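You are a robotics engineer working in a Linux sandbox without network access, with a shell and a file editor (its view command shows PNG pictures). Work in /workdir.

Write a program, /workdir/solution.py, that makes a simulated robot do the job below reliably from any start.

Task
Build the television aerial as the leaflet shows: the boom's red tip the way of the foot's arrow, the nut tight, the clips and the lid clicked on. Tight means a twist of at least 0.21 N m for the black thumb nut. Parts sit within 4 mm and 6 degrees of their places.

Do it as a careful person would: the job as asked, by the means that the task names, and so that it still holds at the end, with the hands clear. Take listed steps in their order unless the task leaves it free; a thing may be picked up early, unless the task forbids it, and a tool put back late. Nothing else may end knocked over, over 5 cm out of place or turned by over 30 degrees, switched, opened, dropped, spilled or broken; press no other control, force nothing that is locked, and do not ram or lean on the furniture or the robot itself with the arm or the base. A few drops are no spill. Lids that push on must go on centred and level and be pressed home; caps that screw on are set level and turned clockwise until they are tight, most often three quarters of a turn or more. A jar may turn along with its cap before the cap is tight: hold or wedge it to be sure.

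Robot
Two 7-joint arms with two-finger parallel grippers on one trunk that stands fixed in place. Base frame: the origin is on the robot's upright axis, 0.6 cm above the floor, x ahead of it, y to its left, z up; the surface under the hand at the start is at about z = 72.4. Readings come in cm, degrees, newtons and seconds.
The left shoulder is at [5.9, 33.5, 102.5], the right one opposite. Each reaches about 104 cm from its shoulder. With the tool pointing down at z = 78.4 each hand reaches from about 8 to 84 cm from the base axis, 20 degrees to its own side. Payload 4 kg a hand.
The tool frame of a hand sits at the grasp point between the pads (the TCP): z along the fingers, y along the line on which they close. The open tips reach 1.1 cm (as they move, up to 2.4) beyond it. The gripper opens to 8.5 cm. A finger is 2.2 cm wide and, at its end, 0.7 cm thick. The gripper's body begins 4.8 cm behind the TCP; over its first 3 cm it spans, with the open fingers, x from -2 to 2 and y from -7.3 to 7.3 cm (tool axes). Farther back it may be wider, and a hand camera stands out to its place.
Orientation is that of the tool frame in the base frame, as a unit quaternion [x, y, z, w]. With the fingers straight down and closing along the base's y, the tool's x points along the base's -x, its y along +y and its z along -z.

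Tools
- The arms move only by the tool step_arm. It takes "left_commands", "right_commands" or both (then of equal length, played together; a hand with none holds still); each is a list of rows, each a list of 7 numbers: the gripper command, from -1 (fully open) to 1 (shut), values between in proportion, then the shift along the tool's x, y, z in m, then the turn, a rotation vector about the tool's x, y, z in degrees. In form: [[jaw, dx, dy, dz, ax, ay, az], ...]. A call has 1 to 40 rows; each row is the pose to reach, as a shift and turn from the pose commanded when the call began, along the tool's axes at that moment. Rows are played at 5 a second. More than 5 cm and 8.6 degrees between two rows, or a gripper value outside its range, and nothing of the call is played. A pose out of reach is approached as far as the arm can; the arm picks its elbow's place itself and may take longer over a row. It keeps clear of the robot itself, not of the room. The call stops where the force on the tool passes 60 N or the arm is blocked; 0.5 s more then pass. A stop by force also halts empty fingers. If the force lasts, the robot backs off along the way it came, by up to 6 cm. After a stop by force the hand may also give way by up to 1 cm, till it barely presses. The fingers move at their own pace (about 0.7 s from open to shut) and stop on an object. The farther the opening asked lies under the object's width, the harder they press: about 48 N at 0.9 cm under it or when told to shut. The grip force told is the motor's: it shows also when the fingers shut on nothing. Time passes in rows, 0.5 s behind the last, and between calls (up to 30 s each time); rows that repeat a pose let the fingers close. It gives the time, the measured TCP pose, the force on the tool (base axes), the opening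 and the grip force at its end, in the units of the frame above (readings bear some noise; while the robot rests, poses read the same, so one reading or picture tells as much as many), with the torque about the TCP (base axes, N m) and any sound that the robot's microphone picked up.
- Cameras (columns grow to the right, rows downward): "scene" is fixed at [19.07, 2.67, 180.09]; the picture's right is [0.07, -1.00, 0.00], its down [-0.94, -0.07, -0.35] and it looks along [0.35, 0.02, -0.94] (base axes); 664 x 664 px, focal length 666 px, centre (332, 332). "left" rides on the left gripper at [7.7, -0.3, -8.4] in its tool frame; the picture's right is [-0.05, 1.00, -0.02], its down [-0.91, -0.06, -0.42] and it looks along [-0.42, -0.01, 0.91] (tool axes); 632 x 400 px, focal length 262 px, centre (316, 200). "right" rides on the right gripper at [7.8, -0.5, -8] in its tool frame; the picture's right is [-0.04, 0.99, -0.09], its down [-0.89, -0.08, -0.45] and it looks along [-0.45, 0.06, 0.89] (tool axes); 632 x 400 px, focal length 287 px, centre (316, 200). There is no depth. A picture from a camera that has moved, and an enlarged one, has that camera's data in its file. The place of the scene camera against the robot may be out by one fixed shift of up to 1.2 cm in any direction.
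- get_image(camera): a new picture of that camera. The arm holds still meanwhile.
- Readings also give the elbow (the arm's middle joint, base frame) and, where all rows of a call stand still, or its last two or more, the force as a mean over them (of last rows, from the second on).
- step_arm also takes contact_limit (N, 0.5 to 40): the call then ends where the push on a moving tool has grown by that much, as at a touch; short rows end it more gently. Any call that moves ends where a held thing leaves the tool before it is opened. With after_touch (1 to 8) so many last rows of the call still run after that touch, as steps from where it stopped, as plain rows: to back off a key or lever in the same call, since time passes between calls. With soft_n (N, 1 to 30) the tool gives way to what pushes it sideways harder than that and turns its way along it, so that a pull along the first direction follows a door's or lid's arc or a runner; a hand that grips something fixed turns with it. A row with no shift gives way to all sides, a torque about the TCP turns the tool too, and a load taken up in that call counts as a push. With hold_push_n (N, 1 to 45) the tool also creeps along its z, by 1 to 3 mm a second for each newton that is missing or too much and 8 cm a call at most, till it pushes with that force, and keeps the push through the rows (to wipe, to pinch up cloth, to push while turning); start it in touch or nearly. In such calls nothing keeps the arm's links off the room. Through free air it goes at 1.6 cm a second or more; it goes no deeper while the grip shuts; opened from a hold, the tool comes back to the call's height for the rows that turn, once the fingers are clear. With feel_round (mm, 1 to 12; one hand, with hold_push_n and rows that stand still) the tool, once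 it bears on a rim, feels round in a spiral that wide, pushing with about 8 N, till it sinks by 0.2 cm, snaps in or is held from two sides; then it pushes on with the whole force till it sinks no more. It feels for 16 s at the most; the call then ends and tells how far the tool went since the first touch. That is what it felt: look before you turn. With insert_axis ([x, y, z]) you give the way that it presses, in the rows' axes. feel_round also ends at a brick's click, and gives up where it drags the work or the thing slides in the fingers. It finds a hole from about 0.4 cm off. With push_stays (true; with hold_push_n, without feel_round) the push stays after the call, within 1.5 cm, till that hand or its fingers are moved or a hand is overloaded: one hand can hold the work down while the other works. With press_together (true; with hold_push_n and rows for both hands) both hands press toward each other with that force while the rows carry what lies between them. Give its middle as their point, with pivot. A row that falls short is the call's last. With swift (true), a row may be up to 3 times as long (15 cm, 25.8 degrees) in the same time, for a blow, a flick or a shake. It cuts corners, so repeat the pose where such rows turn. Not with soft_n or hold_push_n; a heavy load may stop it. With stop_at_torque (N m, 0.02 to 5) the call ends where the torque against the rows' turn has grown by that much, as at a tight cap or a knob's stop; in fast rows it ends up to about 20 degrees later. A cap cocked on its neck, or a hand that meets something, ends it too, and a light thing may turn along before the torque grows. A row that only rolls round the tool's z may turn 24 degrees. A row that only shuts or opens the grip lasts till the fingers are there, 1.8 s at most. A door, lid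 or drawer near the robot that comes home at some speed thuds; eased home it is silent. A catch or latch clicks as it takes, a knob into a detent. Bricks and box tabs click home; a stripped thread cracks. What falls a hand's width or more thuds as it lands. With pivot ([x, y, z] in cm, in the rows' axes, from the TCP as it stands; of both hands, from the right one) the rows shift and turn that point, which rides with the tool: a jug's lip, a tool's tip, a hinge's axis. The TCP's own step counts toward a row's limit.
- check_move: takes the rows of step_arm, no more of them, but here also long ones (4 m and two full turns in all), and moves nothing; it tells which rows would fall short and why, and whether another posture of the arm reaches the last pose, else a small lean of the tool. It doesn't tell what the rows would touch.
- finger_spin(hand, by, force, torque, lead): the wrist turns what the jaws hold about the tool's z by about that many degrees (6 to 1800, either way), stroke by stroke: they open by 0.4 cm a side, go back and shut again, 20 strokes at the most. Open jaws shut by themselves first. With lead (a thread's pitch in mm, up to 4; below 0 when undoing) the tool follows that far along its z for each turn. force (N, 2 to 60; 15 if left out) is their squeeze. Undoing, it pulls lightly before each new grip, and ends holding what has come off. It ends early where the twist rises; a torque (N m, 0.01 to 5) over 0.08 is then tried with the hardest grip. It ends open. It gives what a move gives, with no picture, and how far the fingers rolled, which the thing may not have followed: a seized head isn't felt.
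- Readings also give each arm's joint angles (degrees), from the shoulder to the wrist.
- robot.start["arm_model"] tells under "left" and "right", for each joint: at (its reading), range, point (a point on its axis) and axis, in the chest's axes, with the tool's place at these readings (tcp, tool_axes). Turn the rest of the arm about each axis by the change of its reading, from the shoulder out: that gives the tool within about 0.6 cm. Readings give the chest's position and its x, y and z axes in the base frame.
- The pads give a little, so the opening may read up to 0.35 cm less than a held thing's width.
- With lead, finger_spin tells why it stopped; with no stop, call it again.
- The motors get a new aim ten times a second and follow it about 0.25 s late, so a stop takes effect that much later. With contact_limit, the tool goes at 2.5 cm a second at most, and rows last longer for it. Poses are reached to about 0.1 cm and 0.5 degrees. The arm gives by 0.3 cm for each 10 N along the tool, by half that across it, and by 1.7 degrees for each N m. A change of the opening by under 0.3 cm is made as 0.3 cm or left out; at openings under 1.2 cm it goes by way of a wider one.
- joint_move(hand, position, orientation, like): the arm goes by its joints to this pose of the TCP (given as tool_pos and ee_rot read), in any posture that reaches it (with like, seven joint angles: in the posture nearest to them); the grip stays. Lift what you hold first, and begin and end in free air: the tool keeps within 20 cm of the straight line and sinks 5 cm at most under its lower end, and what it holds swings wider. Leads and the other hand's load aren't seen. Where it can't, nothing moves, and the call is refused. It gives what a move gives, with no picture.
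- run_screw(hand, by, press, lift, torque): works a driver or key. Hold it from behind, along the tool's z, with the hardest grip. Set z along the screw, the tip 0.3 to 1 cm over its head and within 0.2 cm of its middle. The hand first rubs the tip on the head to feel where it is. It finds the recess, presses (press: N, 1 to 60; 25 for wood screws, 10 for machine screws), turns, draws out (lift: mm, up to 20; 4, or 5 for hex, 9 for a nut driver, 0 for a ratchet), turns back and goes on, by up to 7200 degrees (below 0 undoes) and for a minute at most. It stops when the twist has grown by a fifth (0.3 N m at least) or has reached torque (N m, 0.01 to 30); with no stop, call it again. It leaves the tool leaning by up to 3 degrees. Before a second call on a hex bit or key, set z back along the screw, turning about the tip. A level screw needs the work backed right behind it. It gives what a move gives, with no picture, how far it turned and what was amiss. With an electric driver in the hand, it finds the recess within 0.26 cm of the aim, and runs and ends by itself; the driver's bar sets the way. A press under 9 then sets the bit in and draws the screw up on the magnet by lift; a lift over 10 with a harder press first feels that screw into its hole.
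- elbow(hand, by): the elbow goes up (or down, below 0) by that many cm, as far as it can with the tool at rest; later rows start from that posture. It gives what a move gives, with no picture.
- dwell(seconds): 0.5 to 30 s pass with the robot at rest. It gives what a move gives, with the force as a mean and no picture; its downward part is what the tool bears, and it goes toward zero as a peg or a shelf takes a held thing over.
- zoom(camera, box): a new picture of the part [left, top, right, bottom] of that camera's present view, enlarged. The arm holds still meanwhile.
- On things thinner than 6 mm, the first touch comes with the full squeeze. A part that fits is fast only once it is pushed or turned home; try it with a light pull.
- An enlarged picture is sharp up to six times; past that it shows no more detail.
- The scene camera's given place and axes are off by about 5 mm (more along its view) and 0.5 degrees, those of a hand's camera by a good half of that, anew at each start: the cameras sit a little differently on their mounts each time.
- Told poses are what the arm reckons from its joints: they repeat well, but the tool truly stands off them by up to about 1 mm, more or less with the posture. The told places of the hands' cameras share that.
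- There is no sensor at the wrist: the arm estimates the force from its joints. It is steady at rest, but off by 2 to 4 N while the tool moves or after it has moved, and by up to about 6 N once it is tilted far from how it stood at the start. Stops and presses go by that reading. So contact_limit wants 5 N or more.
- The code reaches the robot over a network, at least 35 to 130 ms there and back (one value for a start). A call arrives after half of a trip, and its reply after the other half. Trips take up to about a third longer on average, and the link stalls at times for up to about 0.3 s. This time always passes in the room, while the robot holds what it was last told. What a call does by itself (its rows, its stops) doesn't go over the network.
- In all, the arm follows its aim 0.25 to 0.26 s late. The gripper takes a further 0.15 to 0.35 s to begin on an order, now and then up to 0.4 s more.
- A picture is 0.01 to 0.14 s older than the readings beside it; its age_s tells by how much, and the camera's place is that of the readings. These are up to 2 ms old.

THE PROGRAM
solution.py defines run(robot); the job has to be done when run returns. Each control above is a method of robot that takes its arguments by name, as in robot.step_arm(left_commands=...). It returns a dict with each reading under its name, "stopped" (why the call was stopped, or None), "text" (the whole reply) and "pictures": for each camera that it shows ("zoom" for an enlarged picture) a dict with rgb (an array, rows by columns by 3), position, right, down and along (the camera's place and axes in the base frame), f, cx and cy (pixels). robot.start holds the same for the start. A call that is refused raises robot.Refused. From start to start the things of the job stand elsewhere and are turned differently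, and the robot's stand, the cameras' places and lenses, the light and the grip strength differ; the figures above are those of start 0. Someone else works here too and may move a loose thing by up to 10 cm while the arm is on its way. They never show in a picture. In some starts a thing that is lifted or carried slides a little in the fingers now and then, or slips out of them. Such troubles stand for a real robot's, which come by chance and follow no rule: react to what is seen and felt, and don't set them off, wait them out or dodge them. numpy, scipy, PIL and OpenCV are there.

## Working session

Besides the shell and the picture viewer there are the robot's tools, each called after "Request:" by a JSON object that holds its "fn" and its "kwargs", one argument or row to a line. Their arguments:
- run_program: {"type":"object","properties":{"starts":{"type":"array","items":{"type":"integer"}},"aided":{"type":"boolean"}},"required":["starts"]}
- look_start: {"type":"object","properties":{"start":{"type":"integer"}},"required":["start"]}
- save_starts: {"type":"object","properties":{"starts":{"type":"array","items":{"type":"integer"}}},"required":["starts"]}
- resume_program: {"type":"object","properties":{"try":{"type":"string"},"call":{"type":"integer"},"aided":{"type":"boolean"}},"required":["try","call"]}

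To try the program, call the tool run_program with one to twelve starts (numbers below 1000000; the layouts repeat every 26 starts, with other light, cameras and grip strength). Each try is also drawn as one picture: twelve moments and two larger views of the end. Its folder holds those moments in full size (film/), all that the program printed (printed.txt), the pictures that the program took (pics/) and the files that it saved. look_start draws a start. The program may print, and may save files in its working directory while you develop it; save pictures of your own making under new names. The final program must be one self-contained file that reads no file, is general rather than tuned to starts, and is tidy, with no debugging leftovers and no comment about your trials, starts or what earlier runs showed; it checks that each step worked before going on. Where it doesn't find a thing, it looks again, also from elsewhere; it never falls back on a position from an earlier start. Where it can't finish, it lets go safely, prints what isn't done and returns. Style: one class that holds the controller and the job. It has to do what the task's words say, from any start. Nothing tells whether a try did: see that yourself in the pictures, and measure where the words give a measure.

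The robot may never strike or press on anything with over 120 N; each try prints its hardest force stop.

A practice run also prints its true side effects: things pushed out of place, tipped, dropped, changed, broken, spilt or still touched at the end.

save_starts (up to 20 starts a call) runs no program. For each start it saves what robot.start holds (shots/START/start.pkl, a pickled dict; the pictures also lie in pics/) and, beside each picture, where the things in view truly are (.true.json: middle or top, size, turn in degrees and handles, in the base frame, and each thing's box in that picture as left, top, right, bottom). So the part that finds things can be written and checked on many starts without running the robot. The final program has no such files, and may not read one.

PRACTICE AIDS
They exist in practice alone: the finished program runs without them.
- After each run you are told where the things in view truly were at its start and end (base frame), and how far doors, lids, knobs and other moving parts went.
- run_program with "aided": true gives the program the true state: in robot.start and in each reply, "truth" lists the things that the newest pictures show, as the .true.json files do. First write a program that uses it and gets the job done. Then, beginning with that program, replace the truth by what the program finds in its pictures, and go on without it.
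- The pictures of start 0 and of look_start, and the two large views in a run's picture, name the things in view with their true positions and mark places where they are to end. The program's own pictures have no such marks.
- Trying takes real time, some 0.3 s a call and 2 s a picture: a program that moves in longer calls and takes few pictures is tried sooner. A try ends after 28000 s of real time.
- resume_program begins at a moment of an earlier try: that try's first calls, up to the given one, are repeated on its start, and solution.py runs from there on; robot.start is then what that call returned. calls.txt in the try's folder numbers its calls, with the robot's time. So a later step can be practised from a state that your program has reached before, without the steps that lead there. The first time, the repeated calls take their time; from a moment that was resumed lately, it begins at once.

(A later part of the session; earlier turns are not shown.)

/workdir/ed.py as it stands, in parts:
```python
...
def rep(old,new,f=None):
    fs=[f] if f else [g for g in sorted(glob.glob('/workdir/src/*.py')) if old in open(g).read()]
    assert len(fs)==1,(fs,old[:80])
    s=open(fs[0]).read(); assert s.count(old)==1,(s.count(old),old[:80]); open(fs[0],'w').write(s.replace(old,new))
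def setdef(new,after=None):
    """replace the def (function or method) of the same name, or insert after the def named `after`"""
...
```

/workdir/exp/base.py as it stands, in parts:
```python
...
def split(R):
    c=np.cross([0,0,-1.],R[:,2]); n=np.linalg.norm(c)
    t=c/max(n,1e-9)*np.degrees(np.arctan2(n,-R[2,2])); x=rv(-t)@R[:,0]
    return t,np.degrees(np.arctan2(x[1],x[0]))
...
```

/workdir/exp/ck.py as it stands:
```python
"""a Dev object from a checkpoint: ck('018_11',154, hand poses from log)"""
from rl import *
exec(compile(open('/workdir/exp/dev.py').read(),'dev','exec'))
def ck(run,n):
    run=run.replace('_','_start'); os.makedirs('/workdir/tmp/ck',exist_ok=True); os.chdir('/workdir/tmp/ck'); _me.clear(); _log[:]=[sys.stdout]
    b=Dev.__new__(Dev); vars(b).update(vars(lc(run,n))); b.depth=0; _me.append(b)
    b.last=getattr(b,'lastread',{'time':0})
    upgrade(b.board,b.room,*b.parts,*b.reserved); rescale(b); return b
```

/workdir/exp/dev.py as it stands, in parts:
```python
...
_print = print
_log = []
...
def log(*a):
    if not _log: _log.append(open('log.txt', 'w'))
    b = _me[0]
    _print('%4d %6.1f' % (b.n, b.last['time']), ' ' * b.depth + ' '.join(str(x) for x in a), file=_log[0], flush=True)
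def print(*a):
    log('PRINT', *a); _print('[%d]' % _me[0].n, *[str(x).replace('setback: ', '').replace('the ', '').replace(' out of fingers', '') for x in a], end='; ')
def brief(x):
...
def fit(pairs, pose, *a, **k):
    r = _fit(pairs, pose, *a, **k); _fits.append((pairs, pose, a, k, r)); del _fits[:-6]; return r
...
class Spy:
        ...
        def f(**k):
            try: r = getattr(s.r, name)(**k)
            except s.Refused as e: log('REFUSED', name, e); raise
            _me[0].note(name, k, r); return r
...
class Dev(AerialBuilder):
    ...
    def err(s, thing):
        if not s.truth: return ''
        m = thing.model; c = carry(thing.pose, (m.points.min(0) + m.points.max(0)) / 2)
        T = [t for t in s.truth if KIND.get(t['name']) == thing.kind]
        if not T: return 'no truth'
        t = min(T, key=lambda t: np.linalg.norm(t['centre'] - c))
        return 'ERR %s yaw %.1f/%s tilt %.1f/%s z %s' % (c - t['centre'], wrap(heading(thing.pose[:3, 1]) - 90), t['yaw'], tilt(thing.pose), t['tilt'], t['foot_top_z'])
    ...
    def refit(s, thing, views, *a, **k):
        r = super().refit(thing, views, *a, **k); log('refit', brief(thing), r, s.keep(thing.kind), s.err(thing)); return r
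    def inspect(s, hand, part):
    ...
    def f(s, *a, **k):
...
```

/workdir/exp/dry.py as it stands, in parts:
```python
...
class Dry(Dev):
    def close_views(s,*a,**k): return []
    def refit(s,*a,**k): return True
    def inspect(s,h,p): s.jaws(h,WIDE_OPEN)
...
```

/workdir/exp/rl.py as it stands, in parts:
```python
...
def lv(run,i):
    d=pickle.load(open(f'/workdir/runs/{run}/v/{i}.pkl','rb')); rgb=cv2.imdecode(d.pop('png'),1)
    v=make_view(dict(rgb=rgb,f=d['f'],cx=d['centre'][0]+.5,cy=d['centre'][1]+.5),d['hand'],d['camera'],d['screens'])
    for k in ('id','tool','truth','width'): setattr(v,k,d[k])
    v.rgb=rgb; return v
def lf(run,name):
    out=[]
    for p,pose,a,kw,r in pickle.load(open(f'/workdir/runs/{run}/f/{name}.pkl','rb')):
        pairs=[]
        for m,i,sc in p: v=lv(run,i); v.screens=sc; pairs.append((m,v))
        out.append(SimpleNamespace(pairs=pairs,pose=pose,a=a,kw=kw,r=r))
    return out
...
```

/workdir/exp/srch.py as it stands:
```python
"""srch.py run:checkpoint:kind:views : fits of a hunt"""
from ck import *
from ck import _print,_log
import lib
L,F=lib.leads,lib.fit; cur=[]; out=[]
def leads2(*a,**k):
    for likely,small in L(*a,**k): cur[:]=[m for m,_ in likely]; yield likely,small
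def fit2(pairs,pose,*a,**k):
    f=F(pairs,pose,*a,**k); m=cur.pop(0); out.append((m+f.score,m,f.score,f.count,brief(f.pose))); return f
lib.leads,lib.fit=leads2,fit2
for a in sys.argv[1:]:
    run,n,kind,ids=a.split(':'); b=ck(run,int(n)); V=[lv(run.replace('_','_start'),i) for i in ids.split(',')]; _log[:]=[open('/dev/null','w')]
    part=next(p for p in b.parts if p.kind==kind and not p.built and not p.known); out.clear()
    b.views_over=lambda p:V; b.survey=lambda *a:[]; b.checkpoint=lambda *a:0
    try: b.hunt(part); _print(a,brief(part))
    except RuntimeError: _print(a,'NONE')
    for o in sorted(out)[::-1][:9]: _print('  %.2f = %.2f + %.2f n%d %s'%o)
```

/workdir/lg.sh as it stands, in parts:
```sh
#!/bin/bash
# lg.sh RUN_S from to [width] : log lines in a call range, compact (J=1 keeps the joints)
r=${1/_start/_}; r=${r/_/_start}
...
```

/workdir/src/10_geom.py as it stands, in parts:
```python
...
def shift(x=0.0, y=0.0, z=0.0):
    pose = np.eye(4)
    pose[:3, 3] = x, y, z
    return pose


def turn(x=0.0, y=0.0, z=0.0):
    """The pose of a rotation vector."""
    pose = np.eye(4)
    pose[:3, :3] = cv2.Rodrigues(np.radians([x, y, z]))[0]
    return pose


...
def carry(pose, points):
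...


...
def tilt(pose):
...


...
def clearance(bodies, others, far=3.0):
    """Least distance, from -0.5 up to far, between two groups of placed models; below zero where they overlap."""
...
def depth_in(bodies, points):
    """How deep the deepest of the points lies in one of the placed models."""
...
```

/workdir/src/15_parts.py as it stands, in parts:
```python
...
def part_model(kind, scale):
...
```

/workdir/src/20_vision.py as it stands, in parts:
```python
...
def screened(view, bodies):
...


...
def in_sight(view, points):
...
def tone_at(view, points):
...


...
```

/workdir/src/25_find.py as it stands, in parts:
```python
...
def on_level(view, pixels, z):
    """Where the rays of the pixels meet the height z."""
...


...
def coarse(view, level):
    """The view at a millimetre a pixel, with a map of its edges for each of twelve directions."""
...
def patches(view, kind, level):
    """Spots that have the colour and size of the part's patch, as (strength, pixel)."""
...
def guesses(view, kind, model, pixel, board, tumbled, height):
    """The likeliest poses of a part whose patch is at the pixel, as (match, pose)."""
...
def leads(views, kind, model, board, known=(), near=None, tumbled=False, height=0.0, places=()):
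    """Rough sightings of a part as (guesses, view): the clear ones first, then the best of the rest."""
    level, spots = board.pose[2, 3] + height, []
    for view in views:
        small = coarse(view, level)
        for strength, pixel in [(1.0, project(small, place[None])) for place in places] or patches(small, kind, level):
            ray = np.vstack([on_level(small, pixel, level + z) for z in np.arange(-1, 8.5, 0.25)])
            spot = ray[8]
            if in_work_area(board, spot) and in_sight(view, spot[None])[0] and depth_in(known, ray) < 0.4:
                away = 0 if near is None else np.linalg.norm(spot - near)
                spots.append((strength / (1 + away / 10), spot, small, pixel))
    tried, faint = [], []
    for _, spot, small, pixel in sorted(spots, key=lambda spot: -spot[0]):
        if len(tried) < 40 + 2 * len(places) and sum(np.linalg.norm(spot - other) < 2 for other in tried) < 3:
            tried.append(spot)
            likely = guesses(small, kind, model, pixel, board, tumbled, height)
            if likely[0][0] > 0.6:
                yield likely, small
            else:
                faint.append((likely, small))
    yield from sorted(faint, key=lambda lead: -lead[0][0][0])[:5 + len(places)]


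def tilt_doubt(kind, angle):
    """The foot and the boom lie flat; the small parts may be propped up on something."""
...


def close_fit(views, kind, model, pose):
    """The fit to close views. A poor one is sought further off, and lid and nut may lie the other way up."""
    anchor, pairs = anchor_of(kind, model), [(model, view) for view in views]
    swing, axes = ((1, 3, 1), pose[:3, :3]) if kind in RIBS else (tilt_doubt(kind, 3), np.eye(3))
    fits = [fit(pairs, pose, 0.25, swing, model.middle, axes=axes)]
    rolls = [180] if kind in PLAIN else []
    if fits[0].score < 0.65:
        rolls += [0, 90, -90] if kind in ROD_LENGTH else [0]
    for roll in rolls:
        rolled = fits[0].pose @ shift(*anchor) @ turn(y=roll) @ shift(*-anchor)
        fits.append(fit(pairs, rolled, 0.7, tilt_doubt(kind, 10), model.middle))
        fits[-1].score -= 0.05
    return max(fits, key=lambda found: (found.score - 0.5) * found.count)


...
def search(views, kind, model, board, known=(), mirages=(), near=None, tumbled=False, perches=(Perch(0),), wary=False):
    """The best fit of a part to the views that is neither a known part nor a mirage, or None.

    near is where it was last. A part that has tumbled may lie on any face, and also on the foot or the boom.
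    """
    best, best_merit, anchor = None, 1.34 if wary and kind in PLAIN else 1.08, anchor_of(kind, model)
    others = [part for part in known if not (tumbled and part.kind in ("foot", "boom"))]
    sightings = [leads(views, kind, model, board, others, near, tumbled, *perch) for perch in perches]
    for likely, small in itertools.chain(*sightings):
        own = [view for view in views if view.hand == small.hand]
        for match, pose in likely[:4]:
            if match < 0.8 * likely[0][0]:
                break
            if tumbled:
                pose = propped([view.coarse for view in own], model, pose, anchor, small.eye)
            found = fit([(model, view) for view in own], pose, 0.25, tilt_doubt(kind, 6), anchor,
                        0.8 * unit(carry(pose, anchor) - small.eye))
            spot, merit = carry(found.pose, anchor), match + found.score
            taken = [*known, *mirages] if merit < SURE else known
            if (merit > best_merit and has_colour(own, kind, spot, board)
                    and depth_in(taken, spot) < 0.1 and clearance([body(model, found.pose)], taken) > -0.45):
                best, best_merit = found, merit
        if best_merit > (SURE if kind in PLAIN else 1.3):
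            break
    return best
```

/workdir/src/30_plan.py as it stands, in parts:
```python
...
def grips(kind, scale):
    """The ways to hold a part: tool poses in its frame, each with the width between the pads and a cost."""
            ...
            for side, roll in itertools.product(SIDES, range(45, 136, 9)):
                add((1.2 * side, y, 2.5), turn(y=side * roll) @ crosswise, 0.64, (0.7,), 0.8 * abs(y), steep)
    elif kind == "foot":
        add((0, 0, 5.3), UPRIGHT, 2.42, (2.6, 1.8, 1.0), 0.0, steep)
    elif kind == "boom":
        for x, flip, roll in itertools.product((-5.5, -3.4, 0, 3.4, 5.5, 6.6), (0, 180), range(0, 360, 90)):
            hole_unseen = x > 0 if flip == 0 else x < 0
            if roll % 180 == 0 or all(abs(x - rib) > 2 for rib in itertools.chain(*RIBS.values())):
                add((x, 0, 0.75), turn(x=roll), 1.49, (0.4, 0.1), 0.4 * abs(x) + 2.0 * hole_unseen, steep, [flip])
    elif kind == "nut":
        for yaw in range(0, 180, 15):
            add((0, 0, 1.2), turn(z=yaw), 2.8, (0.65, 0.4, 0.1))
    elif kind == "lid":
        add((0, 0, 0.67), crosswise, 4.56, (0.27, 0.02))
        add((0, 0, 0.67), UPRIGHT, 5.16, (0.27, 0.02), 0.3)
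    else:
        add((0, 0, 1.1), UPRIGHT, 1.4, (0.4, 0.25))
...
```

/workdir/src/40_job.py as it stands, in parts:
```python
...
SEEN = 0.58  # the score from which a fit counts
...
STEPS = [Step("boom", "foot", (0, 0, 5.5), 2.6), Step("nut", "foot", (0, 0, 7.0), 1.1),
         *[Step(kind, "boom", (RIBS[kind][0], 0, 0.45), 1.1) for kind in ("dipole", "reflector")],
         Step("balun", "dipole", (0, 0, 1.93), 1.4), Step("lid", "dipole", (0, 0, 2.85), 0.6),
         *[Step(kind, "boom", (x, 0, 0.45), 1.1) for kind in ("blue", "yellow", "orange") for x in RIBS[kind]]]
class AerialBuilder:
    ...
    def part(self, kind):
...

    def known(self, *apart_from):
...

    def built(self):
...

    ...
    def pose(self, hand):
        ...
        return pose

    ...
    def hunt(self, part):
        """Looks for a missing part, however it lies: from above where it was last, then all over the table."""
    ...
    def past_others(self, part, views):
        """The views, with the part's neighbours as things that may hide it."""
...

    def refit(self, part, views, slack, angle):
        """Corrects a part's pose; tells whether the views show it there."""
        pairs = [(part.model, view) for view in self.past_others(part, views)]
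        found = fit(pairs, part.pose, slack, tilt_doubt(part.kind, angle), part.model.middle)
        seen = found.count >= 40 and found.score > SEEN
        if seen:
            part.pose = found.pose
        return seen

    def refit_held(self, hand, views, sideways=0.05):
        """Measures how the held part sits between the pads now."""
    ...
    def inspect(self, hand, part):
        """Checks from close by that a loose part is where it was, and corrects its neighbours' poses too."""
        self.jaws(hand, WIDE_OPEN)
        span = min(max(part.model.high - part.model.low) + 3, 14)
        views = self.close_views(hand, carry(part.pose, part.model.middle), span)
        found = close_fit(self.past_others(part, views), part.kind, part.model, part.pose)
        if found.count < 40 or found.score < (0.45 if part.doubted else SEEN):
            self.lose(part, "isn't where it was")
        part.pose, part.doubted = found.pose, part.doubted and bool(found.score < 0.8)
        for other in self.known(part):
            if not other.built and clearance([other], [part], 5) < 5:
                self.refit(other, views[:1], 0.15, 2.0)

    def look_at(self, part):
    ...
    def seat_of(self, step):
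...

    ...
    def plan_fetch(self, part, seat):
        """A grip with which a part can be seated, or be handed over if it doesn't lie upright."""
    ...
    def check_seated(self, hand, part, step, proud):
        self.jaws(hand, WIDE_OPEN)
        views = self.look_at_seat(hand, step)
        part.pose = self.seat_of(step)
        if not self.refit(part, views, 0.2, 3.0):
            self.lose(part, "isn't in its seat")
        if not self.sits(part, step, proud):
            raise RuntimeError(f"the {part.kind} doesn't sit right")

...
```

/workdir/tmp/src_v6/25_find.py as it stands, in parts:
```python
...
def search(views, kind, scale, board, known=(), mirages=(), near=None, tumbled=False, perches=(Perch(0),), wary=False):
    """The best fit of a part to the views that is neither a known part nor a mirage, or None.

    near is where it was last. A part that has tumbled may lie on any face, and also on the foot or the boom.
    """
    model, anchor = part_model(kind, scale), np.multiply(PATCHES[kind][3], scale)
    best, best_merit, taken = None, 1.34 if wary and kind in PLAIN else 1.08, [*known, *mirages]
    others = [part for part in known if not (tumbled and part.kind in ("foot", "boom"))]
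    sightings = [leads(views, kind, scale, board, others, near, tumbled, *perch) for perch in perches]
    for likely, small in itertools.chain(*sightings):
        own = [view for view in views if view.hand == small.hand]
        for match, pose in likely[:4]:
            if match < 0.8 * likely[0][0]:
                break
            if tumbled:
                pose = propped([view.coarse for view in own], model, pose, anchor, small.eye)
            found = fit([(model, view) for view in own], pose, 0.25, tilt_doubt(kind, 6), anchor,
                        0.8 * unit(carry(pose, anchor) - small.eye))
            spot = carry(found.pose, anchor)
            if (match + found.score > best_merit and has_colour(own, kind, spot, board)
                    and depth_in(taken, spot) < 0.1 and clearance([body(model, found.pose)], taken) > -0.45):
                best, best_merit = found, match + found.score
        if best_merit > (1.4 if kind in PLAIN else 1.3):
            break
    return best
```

View /workdir/tmp/a.png

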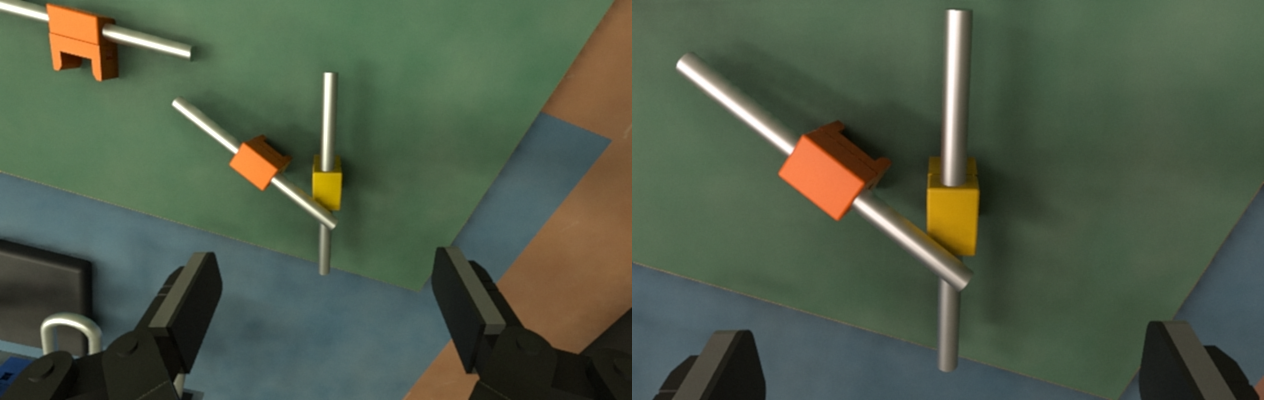

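```bash
cd /workdir && cat > tmp/e.py <<'EOF'
import sys; sys.path.insert(0,'/workdir')
from ed import *
setdef('''
    def refit(self, part, views, slack, angle):
        """Corrects a part's pose if the views show it there; gives the score, or nan if too little is in sight."""
        pairs = [(part.model, view) for view in self.past_others(part, views)]
        found = fit(pairs, part.pose, slack, tilt_doubt(part.kind, angle), part.model.middle)
        score = found.score if found.count >= 40 else np.nan
        if score > SEEN:
            part.pose = found.pose
        return score
''')
rep('''        for other in self.known(part):
            if not other.built and clearance([other], [part], 5) < 5:
                self.refit(other, views[:1], 0.15, 2.0)
''','''        neighbours = [other for other in self.known(part, *self.built()) if clearance([other], [part], 5) < 5]
        for other in neighbours:
            if self.refit(other, views[:1], 0.15, 2.0) < 0.5 and not other.doubted:
                other.known = False
        if not all(other.known for other in neighbours):
            raise RuntimeError(f"things next to the {part.kind} have been moved")
''')
rep('''that a loose part is where it was, and corrects its neighbours' poses too."""''','''that a loose part and its neighbours are where they were, and corrects their poses."""''')
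rep('if not self.refit(part, views, 0.2, 3.0):','if not self.refit(part, views, 0.2, 3.0) > SEEN:')
EOF
python3 tmp/e.py; sed -i "s/log('refit', brief(thing), r, s.keep/log('refit', brief(thing), bool(r > SEEN), s.keep/" exp/dev.py; sed -i 's/def refit(s,\*a,\*\*k): return True/def refit(s,*a,**k): return 1.0/' exp/dry.py
./lg.sh 035_5 588 660 200 | grep "DROP\|find\|refit lid\|refit_held\|STOP\|close_on" | sed -E 's/ mv [^E]*ERR/ ERR/' | head -12; echo;  ./lg.sh 035_10 355 455 200 | grep "DROP\|find\|refit bal\|RAISE\|close_on\| 2 T.* g [1-9]" | head -24
```

```text
588 DROP lidP(49.39 1.09 86.88 y107.9 t0.4)
610 find lid [598,604,610] None lidP(47.16 -0.91 72.57 y175.2 t11.4) ERR [ 0.02 0.02 -0.05] yaw 175.2/175.0 tilt 11.4/169 z [72.1,74.5] cpu 1
613 refit lidP(47.03 -0.93 72.40 y175.4 t10.8) sc 0.84 ERR [-0.1 -0.02 -0.21] yaw 175.4/175.0 tilt 10.8/169 z [72.1,74.5] sc 0.84 n140 mv [-0.13 -0.02 -0.17] 1.8 sc 0.64 n232 mv [0.19 0.07 0.35] 1.4
613 > close_on right lidP(47.03 -0.93 72.40 y175.4 t10.8) 222 1.50
622 refit_held lidP(36.36 -9.76 84.07 y-92.4 t2.0) sc 0.85 n140 ERR [0.05 0.02 0.07] yaw -92.4/-92.0 tilt 2.0/179 z [83.9,85.5]
624 . r 11 {7.0} T(36.32 -9.54 84.40 y89 l-0,-11) F [1.0,-1.4,1.5] w 5.36 g 37.2 STOP row 6: touch 
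628 refit_held lidP(36.32 -9.80 83.77 y-90.9 t0.8) sc 0.85 n140 ERR [0.02 0.09 0.16] yaw -90.9/-91.0 tilt 0.8/179 z [83.6,85.1]
630 . r 11 {7.0} T(36.38 -9.56 84.36 y88 l-1,-12) F [0.0,-2.0,1.7] w 5.36 g 37.2 STOP row 5: touch 
634 refit_held lidP(36.35 -9.80 83.73 y-91.2 t0.6) sc 0.85 n140 ERR [0.05 0.1 0.13] yaw -91.2/-91.0 tilt 0.6/179 z [83.6,85.0]
636 . r 11 {7.0} T(36.36 -9.59 84.38 y88 l-1,-12) F [-1.5,-1.1,0.7] w 5.36 g 37.5 STOP row 6: touch 
640 refit_held lidP(36.33 -9.83 83.70 y-91.6 t0.7) sc 0.85 n140 ERR [0.03 0.07 0.09] yaw -91.6/-92.0 tilt 0.7/179 z [83.5,85.0]
642 . r 11 {7.0} T(36.35 -9.62 84.38 y89 l-1,-12) F [-0.5,-1.6,0.4] w 5.36 g 37.4 STOP row 6: touch 

357 DROP balunP(38.18 -13.16 87.04 y92.0 t1.2)
359 . l 2 T(38.16 -13.04 90.19 y-88 l0,-1) F [-1.7,-1.6,-0.5] w 0.0 g 23.7 
359 RAISE the balun slipped out of the fingers
379 find balun [367,373,379] None balunT(51.27 -19.33 76.71 y-179 l-0,-5) ERR [15.47 -2.9 1.61] yaw 1.3/-129.0 tilt 174.9/0 z [73.5,75.1] cpu 4
382 refit balunT(51.95 -19.31 76.66 y-178 l-1,-5) sc 0.50 ERR [16.13 -2.88 1.56] yaw 2.2/-129.0 tilt 174.8/0 z [73.5,75.1] sc 0.50 n102 mv [ 0.68 0.01 -0.05] 1.4 sc 0.46 n102 mv [-0. -0.04 -0.09] 0.2
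382 > close_on right balunT(51.95 -19.31 76.66 y-178 l-1,-5) 398 1.50
385 . r 2 T(52.04 -19.50 78.41 y92 l-1,5) F [-0.4,-0.5,0.7] w 0.0 g 24.2 
385 RAISE the balun isnt where it seemed
405 find balun [393,399,405] None balunT(63.36 -34.49 74.58 y89 l17,-51) ERR [ 27.76 -18.61 -0.2 ] yaw -83.3/-129.0 tilt 126.4/0 z [73.5,75.1] cpu 6
408 refit balunT(62.63 -33.96 75.26 y95 l2,-54) sc 0.53 ERR [ 26.86 -18.11 0.48] yaw -86.1/-129.0 tilt 126.2/0 z [73.5,75.1] sc 0.47 n82 mv [-0.24 0.44 0.25] 2.9 sc 0.53 n135 mv [-0.48 0.09 0.42] 18.7
408 > close_on right balunT(62.63 -33.96 75.26 y95 l2,-54) 300 1.50
411 . r 2 T(62.75 -34.28 76.99 y-86 l-2,6) F [0.4,0.0,2.4] w 3.12 g 29.3 
412 RAISE the fingers missed the balun
417 refit balunT(62.32 -34.04 75.15 y92 l4,-55) sc 0.65 ERR [ 26.56 -18.2 0.39] yaw -87.0/-129.0 tilt 124.8/0 z [73.5,75.1] sc 0.65 n130 mv [-0.32 -0.08 -0.11] 3.7 sc 0.61 n130 mv [ 0.01 -0.13 -0.22] 
417 > close_on right balunT(62.32 -34.04 75.15 y92 l4,-55) 306 1.50
420 . r 2 T(62.25 -34.04 76.87 y93 l1,-5) F [0.5,-1.4,1.2] w 3.07 g 30.3 
421 RAISE the fingers missed the balun
426 refit balunT(62.72 -34.58 76.54 y95 l-0,-40) sc 0.56 ERR [ 26.91 -18.6 1.63] yaw -86.2/-129.0 tilt 139.6/0 z [73.5,75.1] sc 0.56 n132 mv [ 0.34 -0.64 -0.01] 5.3 sc 0.56 n130 mv [0.06 0.1 1.4 ] 10.
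426 > close_on right balunT(62.72 -34.58 76.54 y95 l-0,-40) 308 1.50
429 . r 2 T(62.85 -34.66 78.25 y-86 l-4,-0) F [-0.3,0.2,2.0] w 0.0 g 24.7 
429 RAISE the balun isnt where it seemed
449 find balun [437,443,449] None balunT(81.27 -12.52 80.72 y-92 l11,-8) ERR [45.62 3.87 5.63] yaw 89.0/-129.0 tilt 166.5/0 z [73.5,75.1] cpu 8
452 refit balunT(80.85 -11.42 81.50 y-93 l10,-6) sc 0.44 ERR [45.19 5. 6.41] yaw 87.7/-129.0 tilt 168.3/0 z [73.5,75.1] sc 0.31 n148 mv [-0.23 0.34 0.09] 0.8 sc 0.44 n126 mv [-0.18 0.76 0.69] 3.3
452 RAISE the balun isnt where it was
```

```bash
cd /workdir && cat > exp/lidflip.py <<'EOF'
import glob,re,numpy as np
for kind in ('lid','nut'):
  R={0:[],1:[]}
  for d in sorted(glob.glob('/workdir/runs/0[23]*_start*/log.txt')):
    for l in open(d):
        m=re.search(r'refit '+kind+r'([PT])\(.*?\) sc \S+ ERR \[(.*?)\] yaw \S+ tilt (\S+)/(\S+) z .*? sc (\S+) n(\d+) .*? sc (\S+) n(\d+)',l)
        if m and np.linalg.norm(np.array(m[2].split(),float))<1 and abs(float(m[4])-90)>60:
            a,b=(float(m[5]),int(m[6])),(float(m[7])+.05,int(m[8]))
            if a[1]>b[1]: a,b=b,a
            R[int(float(m[4])>90)].append((round((b[0]*(b[1]+15)-a[0]*(a[1]+15))/max(b[1]-a[1],1),2),d.split('/')[3][1:].replace('start','')+':'+l.split()[0],(float(m[3])>90)==(float(m[4])>90)))
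  print(kind,'upright',len(R[0]),sorted(R[0])[-6:]); print(kind,'flipped',len(R[1]),sorted(R[1])[:8])
EOF
python3 exp/lidflip.py; cd exp; python3 rl.py 035_5:613_close 035_10:373 035_10:367
```

```text
lid upright 30 [(0.32, '35_2:351', True), (0.33, '32_37:116', True), (0.33, '35_9:418', True), (0.39, '32_75:262', True), (0.39, '35_6:349', True), (0.61, '27_33:536', True)]
lid flipped 16 [(0.44, '35_5:613', False), (0.44, '35_5:733', False), (0.46, '35_5:773', False), (0.46, '35_5:893', False), (0.47, '35_5:853', False), (0.48, '35_5:933', False), (0.49, '35_5:653', False), (0.49, '35_5:693', False)]
nut upright 40 [(0.14, '35_7:386', True), (0.17, '27_29:190', True), (0.17, '32_75:179', True), (0.19, '35_9:455', True), (0.2, '32_37:595', True), (0.21, '35_7:217', True)]
nut flipped 3 [(1.12, '35_5:385', True), (1.16, '35_3:261', True), (1.17, '27_30:245', True)]
```

View /workdir/tmp/a.png

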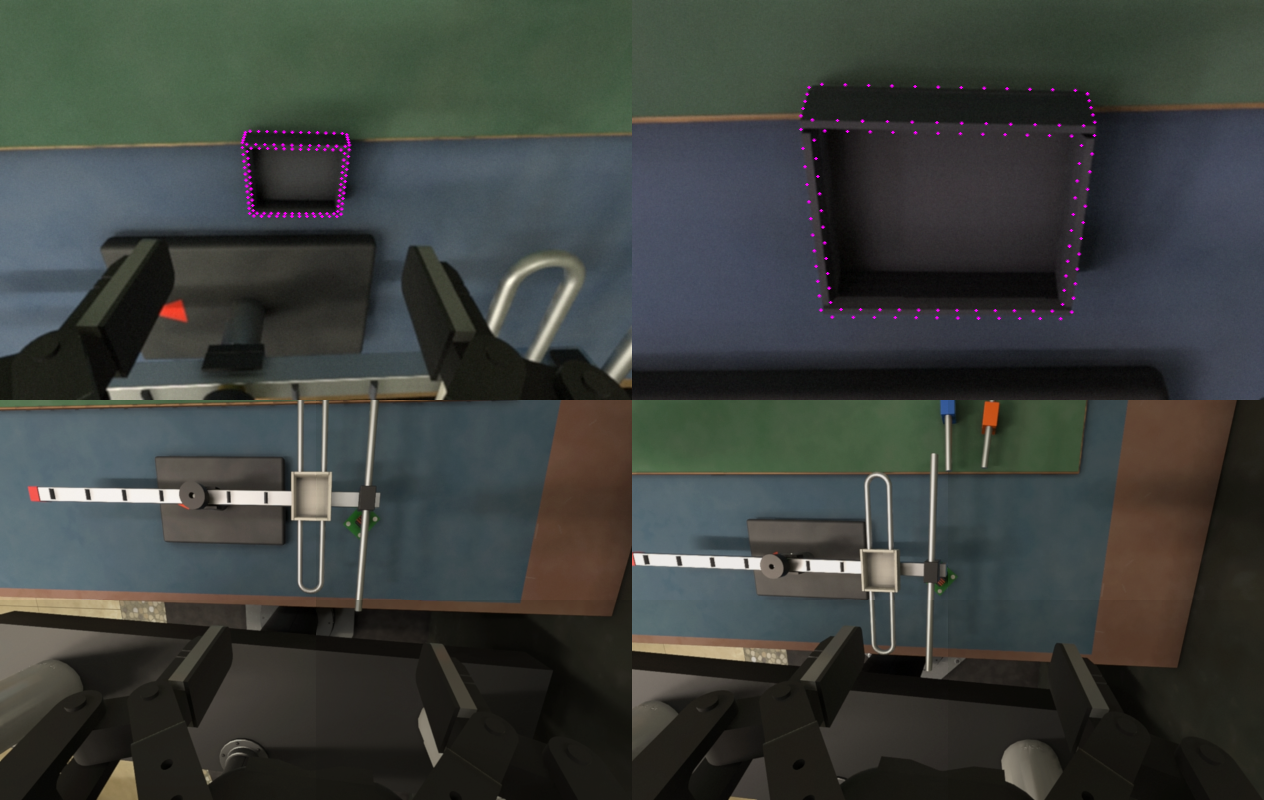

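```bash
cd /workdir/exp && sed -n '/kind == "lid"/,+2p' ../src/15_parts.py; cat > lidflat.py <<'EOF'
from rl import *
import re
def uneven(view,model,pose):
    grid=np.stack(np.meshgrid(np.linspace(-1.9,1.9,30),np.linspace(-2.2,2.2,30),model.high[2]/model.scale*(tilt(pose)<90)),-1)[:,:,0]*model.scale
    P=carry(pose,grid); t=tone_at(view,P).mean(2); seen=in_sight(view,P.reshape(-1,3))
    g=ndimage.gaussian_gradient_magnitude(t,1.0).ravel()[seen]
    return round(float(np.percentile(g,95)),4),round(float(seen.mean()),1)
R={0:[],1:[]}
for d in sorted(glob.glob('/workdir/runs/0[23]*_start*/log.txt')):
    run=d.split('/')[3]
    for l in open(d):
        m=re.search(r'refit lid([PT])\(.*?\) sc \S+ ERR \[(.*?)\] yaw \S+ tilt (\S+)/(\S+) z',l)
        if m and np.linalg.norm(np.array(m[2].split(),float))<1 and abs(float(m[4])-90)>50:
            F=lf(run,l.split()[0]+'_close'); f=F[0]; model,v=f.pairs[1]; model.high=model.points.max(0); model.scale=model.high[0]/2.28
            R[int(float(m[4])>90)].append((*uneven(v,model,f.r.pose),run[1:].replace('start','')+':'+l.split()[0]))
print('upright',len(R[0]),sorted(R[0])[-8:]); print('flipped',len(R[1]),sorted(R[1])[:12])
EOF
OMP_NUM_THREADS=1 python3 lidflat.py
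```

```text
    elif kind == "lid":
        solids = [box(2.27, 2.57, (0, 1.35))]
        lines = [[(2.06 * u, 2.36 * v, 0) for u, v in ((1, 1), (1, -1), (-1, -1), (-1, 1), (1, 1))]]
upright 30 [(0.0284, 1.0, '32_38:377'), (0.0296, 1.0, '27_28:391'), (0.0339, 1.0, '27_28:388'), (0.0348, 1.0, '35_2:351'), (0.0351, 1.0, '27_35:252'), (0.0352, 1.0, '35_6:349'), (0.0358, 1.0, '35_2:348'), (0.0587, 1.0, '27_33:536')]
flipped 16 [(0.1108, 1.0, '35_7:427'), (0.1254, 1.0, '27_29:372'), (0.1265, 1.0, '32_50:386'), (0.1455, 1.0, '27_29:377'), (0.1455, 1.0, '32_50:389'), (0.1523, 1.0, '35_5:933'), (0.1535, 1.0, '35_5:653'), (0.1543, 1.0, '35_5:853'), (0.1558, 1.0, '35_5:893'), (0.1563, 1.0, '35_5:733'), (0.1575, 1.0, '35_5:773'), (0.1577, 1.0, '35_5:693')]
```

```bash
cd /workdir && cat > tmp/e.py <<'EOF'
import sys; sys.path.insert(0,'/workdir')
from ed import *
setdef('''
def looks_hollow(view, model, pose):
    """Whether there are edges within the lid's upper face; its top is plain."""
    across = np.linspace(-0.84, 0.84, 30)
    face = carry(pose, np.stack(np.meshgrid(across, across, float(tilt(pose) < 90)), -1)[:, :, 0] * model.high)
    edges = ndimage.gaussian_gradient_magnitude(tone_at(view, face).mean(2), 1.0)
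    return np.percentile(edges.ravel() * in_sight(view, face.reshape(-1, 3)), 95) > 0.08
''',after='tilt_doubt')
rep('''    return max(fits, key=lambda found: (found.score - 0.5) * found.count)
''','''    bar = 0.2 if kind == "lid" and looks_hollow(views[-1], model, fits[0].pose) else 0.5
    return max(fits, key=lambda found: (found.score - bar) * found.count)
''')
EOF
python3 tmp/e.py; cd exp; cat > t1.py <<'EOF'
from rl import *
import re
n=bad=0
for d in sorted(glob.glob('/workdir/runs/0[23]*_start*/log.txt')):
    run=d.split('/')[3]
    for l in open(d):
        m=re.search(r'refit lid([PT])\(.*?\) sc \S+ ERR \[(.*?)\] yaw \S+ tilt (\S+)/(\S+) z',l)
        if m and np.linalg.norm(np.array(m[2].split(),float))<1:
            f=lf(run,l.split()[0]+'_close')[0]; model=part_model('lid',round(f.pairs[0][0].points[:,0].max()/2.27,3))
            r=close_fit([v for _,v in f.pairs],'lid',model,f.pose); n+=1
            if abs(tilt(r.pose)-float(m[4]))>10 or r.score<.62: print(run,l.split()[0],round(tilt(r.pose)),m[4],round(r.score,2))
print(n)
EOF
export OMP_NUM_THREADS=1; python3 t1.py; python3 srch.py 035_10:359:balun:367,373,379; cat rehunt.py
```

```text
46
035_10:359:balun:367,373,379 balunT(51.27 -19.33 76.71 y-179 l-0,-5)
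  1.20 = 0.54 + 0.66 n130 T(51.27 -19.33 76.71 y-179 l-0,-5)
  1.20 = 0.56 + 0.63 n141 T(49.97 -19.40 84.84 y-174 l2,26)
  1.15 = 0.50 + 0.65 n138 T(51.52 -20.32 75.66 y-3 l4,-45)
  1.14 = 0.56 + 0.58 n133 T(49.86 -19.47 85.65 y-92 l-22,-1)
  1.14 = 0.49 + 0.64 n139 T(51.22 -19.23 76.98 y-175 l3,-2)
  1.11 = 0.48 + 0.63 n141 T(51.83 -20.20 75.58 y-87 l3,-2)
  1.09 = 0.50 + 0.59 n144 T(51.79 -20.22 75.59 y81 l-8,-51)
  1.09 = 0.46 + 0.63 n130 T(51.44 -20.03 75.98 y-2 l3,-29)
  1.03 = 0.45 + 0.58 n142 T(51.55 -19.69 76.95 y-91 l-2,-0)
"""repeat every logged hunt's first search with the present code"""
from ck import *
from ck import _print,_log
import re,glob
for d in sorted(glob.glob('/workdir/runs/'+sys.argv[1]))[int(sys.argv[2])::2]:
    run=os.path.basename(d); n=None; first=False
    for l in open(d+'/log.txt'):
        if 'CHECKPOINT' in l: n=int(l.split()[0])
        if '> hunt ' in l: first=True
        m=re.search(r'find (\w+) \[([\d, ]+)\] \S+ (.*?)( ERR (\[.*?\]))?( yaw| cpu| no truth)',l)
        if m and first:
            first=False; b=ck(run.replace('_start','_'),n); _log[:]=[open('/dev/null','w')]
            part=next((p for p in b.parts if p.kind==m[1] and not p.built and not p.known),None)
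            if part is None: continue
            V=[lv(run,i.strip()) for i in m[2].split(',')]; b.truth=V[-1].truth
            b.views_over=lambda p:V; b.survey=lambda *a:[]; b.checkpoint=lambda *a:0; t=time.time()
            try: b.hunt(part); r=brief(part)+' '+b.err(part)[:28]
            except RuntimeError as e: r='NONE'
            old=re.findall(r'-?\d+\.\d\d',m[3])[:3]; same=part.known and len(old)==3 and np.linalg.norm(np.array(old,float)-part.pose[:3,3])<.6
            _print(run[1:3]+'_'+run[9:],n,m[1],'same' if same else f'OLD {m[3]} {m[5]} NEW {r}','%.0fs'%(time.time()-t),flush=True,end='; ' if same else '\n')
```

```bash
cd /workdir/exp && cat > t1.py <<'EOF'
from ck import *
from ck import _print,_log
b=ck('035_10',359); _log[:]=[open('/dev/null','w')]
V=[lv('035_start10',i) for i in (367,373,379)]; p=b.part('balun'); level=b.board.pose[2,3]
true=shift(35.8,-16.45,73.5)@turn(z=-129)
for scr in (0,1):
    W=[screened(v,b.known()*scr) for v in V]
    f=fit([(p.model,v) for v in W],true,.25,(6,6,2)); _print(scr,'fit',round(f.score,2),f.count)
    for v in W:
        v.coarse=None; s=coarse(v,level); P=sorted(patches(s,'balun',level),key=lambda a:-a[0])
        for k,(st,px) in enumerate(P):
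            spot=on_level(s,px,level)[0]
            if np.linalg.norm(spot-true[:3,3])<4:
                ray=np.vstack([on_level(s,px,level+z) for z in np.arange(-1,8.5,.25)]); g=guesses(s,'balun',p.model,px,b.board,True,0)
                _print('  ',v.id,k,round(float(st),2),spot,round(depth_in(b.known(),ray),2),[(round(m,2),brief(q)) for m,q in g[:2]])
EOF
OMP_NUM_THREADS=1 python3 t1.py | sed 's/np.float64//g'
```

```text
0 fit 0.57 516
   367 0 0.14 [ 35.26 -17.52  74.26] -0.78 [((0.45), 'T(36.08 -17.04 75.05 y-36 l-29,-41)'), ((0.45), 'T(35.83 -17.00 74.91 y65 l-23,-51)')]
   373 0 0.23 [ 35.45 -15.47  74.26] -0.95 [((0.46), 'T(35.67 -15.48 75.05 y-12 l-10,-49)'), ((0.46), 'T(35.37 -16.32 75.05 y-123 l-42,27)')]
   379 0 0.2 [ 34.75 -15.9   74.26] -1.06 [((0.48), 'T(35.87 -15.94 75.07 y-85 l-0,0)'), ((0.47), 'T(35.13 -15.94 75.05 y95 l50,4)')]
1 fit 0.72 289
   367 0 0.14 [ 35.26 -17.52  74.26] -0.78 [((0.48), 'T(36.08 -17.04 75.05 y-36 l-29,-41)'), ((0.48), 'P(35.75 -16.67 73.46 y47.5 t0.0)')]
   373 0 0.23 [ 35.45 -15.47  74.26] -0.95 [((0.49), 'T(36.13 -16.10 74.91 y57 l-30,-47)'), ((0.48), 'T(35.74 -16.16 75.05 y142 l31,40)')]
   379 0 0.2 [ 34.75 -15.9   74.26] -1.06 [((0.44), 'P(35.64 -16.25 73.46 y63.3 t0.0)'), ((0.44), 'T(35.97 -16.43 74.91 y49 l-36,-43)')]
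```

```bash
cd /workdir/exp && cat > rehunt2.py <<'EOF'
"""repeat every logged hunt's first search with the present code; lists the ones that are not right"""
from ck import *
from ck import _print,_log
import re,glob
N=0; t0=time.time()
for d in sorted(glob.glob('/workdir/runs/027_*')+glob.glob('/workdir/runs/03[25]_*'))[int(sys.argv[1])::2]:
    run=os.path.basename(d); n=None; first=False; seen=set()
    for l in open(d+'/log.txt'):
        if 'CHECKPOINT' in l: n=int(l.split()[0])
        if '> hunt ' in l: first=True
        m=re.search(r'find (\w+) \[([\d, ]+)\]',l)
        if m and first:
            first=False; b=ck(run.replace('_start','_'),n); _log[:]=[open('/dev/null','w')]
            part=next((p for p in b.parts if p.kind==m[1] and not p.built and not p.known),None)
            if part is None or m[2].count(',')>2: continue
            V=[lv(run,i.strip()) for i in m[2].split(',')]; b.truth=[t for v in V for t in v.truth or []]
            b.views_over=lambda p:V; b.survey=lambda *a:[]; b.checkpoint=lambda *a:0; N+=1
            try:
                b.hunt(part); e=re.search(r'ERR \[(.*?)\].*tilt (\S+)/(\S+)',b.err(part))
                r='WRONG' if not e or np.linalg.norm(np.array(e[1].split(),float))>1.5 else 'tilt' if abs(float(e[2])-float(e[3]))>20 else ''
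            except RuntimeError: r='none'
            if r: _print(run[1:3]+'_'+run[9:]+':%d'%n,m[1],r,end='; ',flush=True)
_print('total',N,'%.0fs'%(time.time()-t0))
EOF
cp -r ../src ../tmp/src_v7; export OMP_NUM_THREADS=1; (python3 rehunt2.py 0 > ../tmp/h0.txt 2>&1 &); python3 rehunt2.py 1 > ../tmp/h1.txt 2>&1; while pgrep -f "rehunt2.py 0$" >/dev/null; do sleep 3; done; cat ../tmp/h0.txt ../tmp/h1.txt
```

```text
27_29:349 lid tilt; 32_50:363 lid tilt; 32_50:613 yellow none; 35_9:433 lid WRONG; 35_9:470 lid WRONG; total 68 309s
27_35:846 orange WRONG; 32_37:609 lid WRONG; 32_48:279 nut none; 32_48:432 nut WRONG; 32_48:738 nut none; 32_48:883 nut none; 32_48:1035 nut none; 32_48:1356 nut none; 32_66:198 nut WRONG; 32_86:412 balun WRONG; 32_86:512 blue none; 35_10:359 balun WRONG; 35_10:385 balun WRONG; 35_10:429 balun WRONG; 35_10:452 balun WRONG; 35_10:504 balun WRONG; 35_10:553 orange none; 35_5:590 lid tilt; 35_7:357 lid WRONG; total 84 426s
```

```bash
cd /workdir
cp tmp/h0.txt tmp/h0_base.txt; cp tmp/h1.txt tmp/h1_base.txt; cat > tmp/e.py <<'EOF'
import sys; sys.path.insert(0,'/workdir')
from ed import *
rep('''            if likely[0][0] > 0.6:
''','''            if likely[0][0] > 0.6 or near is not None and len(tried) <= 3:
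''')
rep('''    others = [part for part in known if not (tumbled and part.kind in ("foot", "boom"))]
''','''    others = [part for part in known if not (tumbled and part.kind in ("foot", "boom"))]
    if tumbled:
        views = [screened(view, [part for part in known if part.built]) for view in views]
''')
rep('''            spot, merit = carry(found.pose, anchor), match + found.score
''','''            spot = carry(found.pose, anchor)
            merit = match + found.score - (0 if near is None else min(np.linalg.norm((spot - near)[:2]) / 200, 0.1))
''')
EOF
python3 tmp/e.py; cd exp; export OMP_NUM_THREADS=1; (python3 rehunt2.py 0 > ../tmp/h0.txt 2>&1 &); (python3 rehunt2.py 1 > ../tmp/h1.txt 2>&1 &); sleep 5; cd ..; ./lg.sh 035_1 130 286 170 | grep "DROP\|find\|RAISE\|refit_aerial\|carry_foot\|refit boom\|draw_" | sed -E 's/ mv [^E]*//'
```

```text
138 refit_aerial sc 0.33 n561ERR [-0.45 -1.9 0.07] yaw 87.8/69.0 tilt 0.0/0 z [73.6,81.2]]
138 RAISE the foot has been moved
164 refit boomP(25.06 -0.93 73.62 y87.8 t0.1) sc 0.92 ERR [-0.03 -0.05 -0. ] yaw 87.8/88.0 tilt 0.1/0 z [73.6,75.4] sc 0.92 n273
174 > carry_foot P(34.62 4.85 73.68 y69.7 t0.1) P(34.62 4.85 73.68 y87.8 t0.0) P(34.15 3.00 73.66 y87.8 t0.0)
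182 DROP footP(34.58 4.99 74.23 y69.6 t0.3)
185 RAISE the foot slipped out of the fingers
206 > carry_foot P(34.41 5.00 73.69 y69.6 t0.2) P(34.41 5.00 73.69 y87.8 t0.0) P(34.15 3.00 73.66 y87.8 t0.0)
219 refit_aerial sc 0.87 n573ERR [ 0.05 -0.02 0.09] yaw 87.8/88.0 tilt 0.0/0 z [73.6,81.2]]
224 refit boomP(48.62 -4.86 74.44 y87.9 t0.1) sc 0.91 ERR [ 0.03 -0.08 0.02] yaw 87.9/88.0 tilt 0.1/0 z [74.4,76.2] sc 0.91 n272
228 RAISE the boom slipped out of the fingers
248 find boom [236,242,248] None boomP(48.70 -4.80 74.37 y88.0 t0.2) ERR [ 0.01 -0.01 -0.05] yaw 88.0/88.0 tilt 0.2/0 z [74.4,76.2] cpu 5
251 refit boomP(48.71 -4.81 74.38 y88.0 t0.2) sc 0.92 ERR [ 0.02 -0.03 -0.04] yaw 88.0/88.0 tilt 0.2/0 z [74.4,76.2] sc 0.92 n268
257 DROP boomP(44.32 -1.64 83.15 y88.1 t0.2)
259 RAISE the boom slipped out of the fingers
279 find boom [267,273,279] None boomP(45.73 -0.67 73.59 y87.8 t0.4) ERR [ 0.04 -0.09 -0.03] yaw 87.8/88.0 tilt 0.4/0 z [73.6,75.4] cpu 17
282 refit boomP(45.72 -0.67 73.60 y87.8 t0.4) sc 0.91 ERR [ 0.02 -0.09 -0.02] yaw 87.8/88.0 tilt 0.4/0 z [73.6,75.4] sc 0.91 n385
282 RAISE no way to grip the boom
286 refit boomP(45.72 -0.66 73.61 y87.8 t0.4) sc 0.91 ERR [ 0.03 -0.08 -0.01] yaw 87.8/88.0 tilt 0.4/0 z [73.6,75.4] sc 0.91 n379
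286 RAISE no way to grip the boom
```

```bash
cd /workdir && cat > tmp/e.py <<'EOF'
import sys; sys.path.insert(0,'/workdir')
from ed import *
rep('''1.49, (0.4, 0.1), 0.4 * abs(x) + 2.0 * hole_unseen, steep, [flip])''','''1.49, (0.4, 0.1, -0.2), 0.4 * abs(x) + 2 * hole_unseen, steep, [flip])''')
EOF
python3 tmp/e.py; cd exp; cat > t1.py <<'EOF'
from ck import *
from ck import _print,_log
b=ck('035_1',282); _log[:]=[open('/dev/null','w')]; p=b.part('boom')
for b.setbacks in (0,1,2):
    r=b.plan_fetch(p,b.seat_of(STEPS[0])); _print(r, r and brief(grips('boom',b.scale).poses[r[1]]))
EOF
OMP_NUM_THREADS=1 python3 t1.py; for i in $(seq 180); do grep -q total ../tmp/h0.txt && grep -q total ../tmp/h1.txt && break; sleep 3; done; cat ../tmp/h0.txt ../tmp/h1.txt
```

```text
None None
None None
('left', np.int64(446), 1.5) T(0.00 0.00 3.33 y-180 l0,-0)
27_29:349 lid tilt; 27_29:480 blue none; 27_33:278 nut none; 27_33:314 nut none; 32_50:363 lid tilt; 32_50:613 yellow none; 35_9:433 lid none; 35_9:470 lid none; total 68 399s
27_35:423 lid none; 27_35:846 orange WRONG; 32_37:609 lid none; 32_48:279 nut none; 32_48:432 nut none; 32_48:738 nut none; 32_48:883 nut none; 32_48:1035 nut none; 32_48:1356 nut none; 32_66:198 nut WRONG; 32_86:412 balun WRONG; 32_86:512 blue none; 35_10:452 balun none; 35_10:553 orange none; 35_5:590 lid tilt; 35_7:357 lid WRONG; total 84 482s
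```

```bash
cd /workdir/exp; export OMP_NUM_THREADS=1; sed -i 's/sorted(out)\[::-1\]\[:9\]/sorted(out)[::-1][:int(os.environ.get("N",9))]/; s/    b.views_over=lambda p:V; b.survey/    _print("near",part.pose[:3,3],"true",[(t["centre"],t["tilt"]) for t in V[1].truth if KIND.get(t["name"])==kind]); b.views_over=lambda p:V; b.survey/' srch.py
arg() { r=0${1%%:*}; n=${1#*:}; n=${n%:*}; k=${1##*:}; v=$(awk -v a=$n '$1>a' ../runs/${r/_/_start}/log.txt | grep -m1 "find $k" | sed -E 's/.*find \w+ \[([^]]*)\].*/\1/; s/ //g'); echo $r:$n:$k:$v; }
(N=2 python3 srch.py $(for a in 27_29:480:blue 27_33:278:nut 27_33:314:nut 27_35:423:lid; do arg $a; done) > ../tmp/s0.txt 2>&1 &) ; N=2 python3 srch.py $(for a in 27_35:846:orange 32_66:198:nut 32_86:412:balun 35_7:357:lid; do arg $a; done); sleep 15; cat ../tmp/s0.txt
```

```text
near [ 65.32 -23.38  80.46] true [([45.6, 17.4, 81.0], 0), ([62.1, -31.8, 79.9], 95)]
027_35:846:orange:854,860,866 orangeT(60.63 -28.62 76.85 y-134 l2,-1)
  1.42 = 0.66 + 0.76 n366 T(60.63 -28.62 76.85 y-134 l2,-1)
  1.19 = 0.56 + 0.63 n382 P(59.02 -30.34 74.45 y45.2 t86.6)
near [47.13 -3.05 82.96] true [([64.1, -51.1, 79.5], 0)]
032_66:198:nut:206,212,218 nutT(44.33 -8.82 75.54 y-180 l0,0)
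  1.72 = 0.80 + 0.93 n271 T(44.33 -8.82 75.54 y-180 l0,0)
  1.59 = 0.73 + 0.86 n200 P(44.33 -8.81 73.15 y-0.0 t0.4)
near [58.19 24.85 84.4 ] true [([59.1, 52.7, 74.8], 0)]
032_86:412:balun:420,426,432 balunP(60.40 28.92 74.14 y143.5 t0.9)
  1.58 = 0.69 + 0.89 n485 P(60.40 28.92 74.14 y143.5 t0.9)
near [40.97 -7.83 88.5 ] true [([46.8, -2.8, 89.2], 1)]
035_7:357:lid:365,371,377 lidP(45.14 -10.43 73.32 y124.5 t9.4)
  1.48 = 0.65 + 0.83 n182 P(45.14 -10.43 73.32 y124.5 t9.4)
  1.45 = 0.69 + 0.75 n290 T(45.14 -10.56 74.37 y-56 l0,1)
```

```bash
cd /workdir/exp; sleep 20; cat ../tmp/s0.txt | sed 's/ true.*//'
```

```text
(no output)
```

```bash
cd /workdir/exp; for i in $(seq 40); do pgrep -f srch.py >/dev/null || break; sleep 3; done; cat ../tmp/s0.txt | sed 's/ true.*//'
```

```text
near [34.72 -1.26 84.15]
027_29:480:blue:489,495,501 NONE
  1.07 = 0.51 + 0.56 n314 P(39.24 -1.47 73.96 y120.8 t17.5)
  0.97 = 0.47 + 0.51 n371 P(38.61 -0.77 74.48 y113.4 t26.2)
near [37.22  6.52 79.37]
027_33:278:nut:285,291,297 NONE
  1.40 = 0.55 + 0.85 n224 P(36.44 -23.22 75.31 y-0.0 t1.3)
  1.38 = 0.53 + 0.85 n224 P(36.44 -23.22 75.31 y-0.0 t1.3)
near [ 36.51 -23.4   75.38]
027_33:314:nut:321,327,333 NONE
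  1.43 = 0.63 + 0.80 n220 P(39.42 2.93 75.16 y0.0 t1.9)
  1.40 = 0.60 + 0.80 n220 P(39.41 2.93 75.16 y0.0 t1.8)
near [51.99 -1.91 88.07]
027_35:423:lid:432,438,444 NONE
  1.34 = 0.59 + 0.75 n342 T(52.00 0.25 74.87 y-96 l0,0)
  1.28 = 0.47 + 0.81 n68 T(47.51 9.53 73.98 y-96 l-0,0)
```

```bash
cd /workdir; cat > tmp/e.py <<'EOF'
import sys; sys.path.insert(0,'/workdir')
from ed import *
rep('''            merit = match + found.score - (0 if near is None else min(np.linalg.norm((spot - near)[:2]) / 200, 0.1))
''','''            nearness = 0 if near is None else max(1 - np.linalg.norm((spot - near)[:2]) / 18, 0)
            merit = match + found.score + 0.06 * nearness
''')
EOF
python3 tmp/e.py; cd exp; export OMP_NUM_THREADS=1; (python3 rehunt2.py 0 > ../tmp/h0.txt 2>&1 &); (python3 rehunt2.py 1 > ../tmp/h1.txt 2>&1 &); sleep 10; for i in $(seq 185); do grep -q total ../tmp/h0.txt && grep -q total ../tmp/h1.txt && break; sleep 3; done; cat ../tmp/h0.txt ../tmp/h1.txt
```

```text
27_29:349 lid tilt; 27_29:480 blue WRONG; 32_50:363 lid tilt; 32_50:613 yellow none; 35_9:433 lid none; 35_9:470 lid WRONG; total 68 347s
27_35:846 orange WRONG; 32_37:609 lid none; 32_48:279 nut none; 32_48:432 nut WRONG; 32_48:738 nut none; 32_48:883 nut none; 32_48:1035 nut none; 32_48:1356 nut none; 32_66:198 nut WRONG; 32_86:412 balun WRONG; 32_86:512 blue none; 35_10:452 balun WRONG; 35_10:553 orange none; 35_5:590 lid tilt; 35_7:357 lid WRONG; total 84 402s
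```

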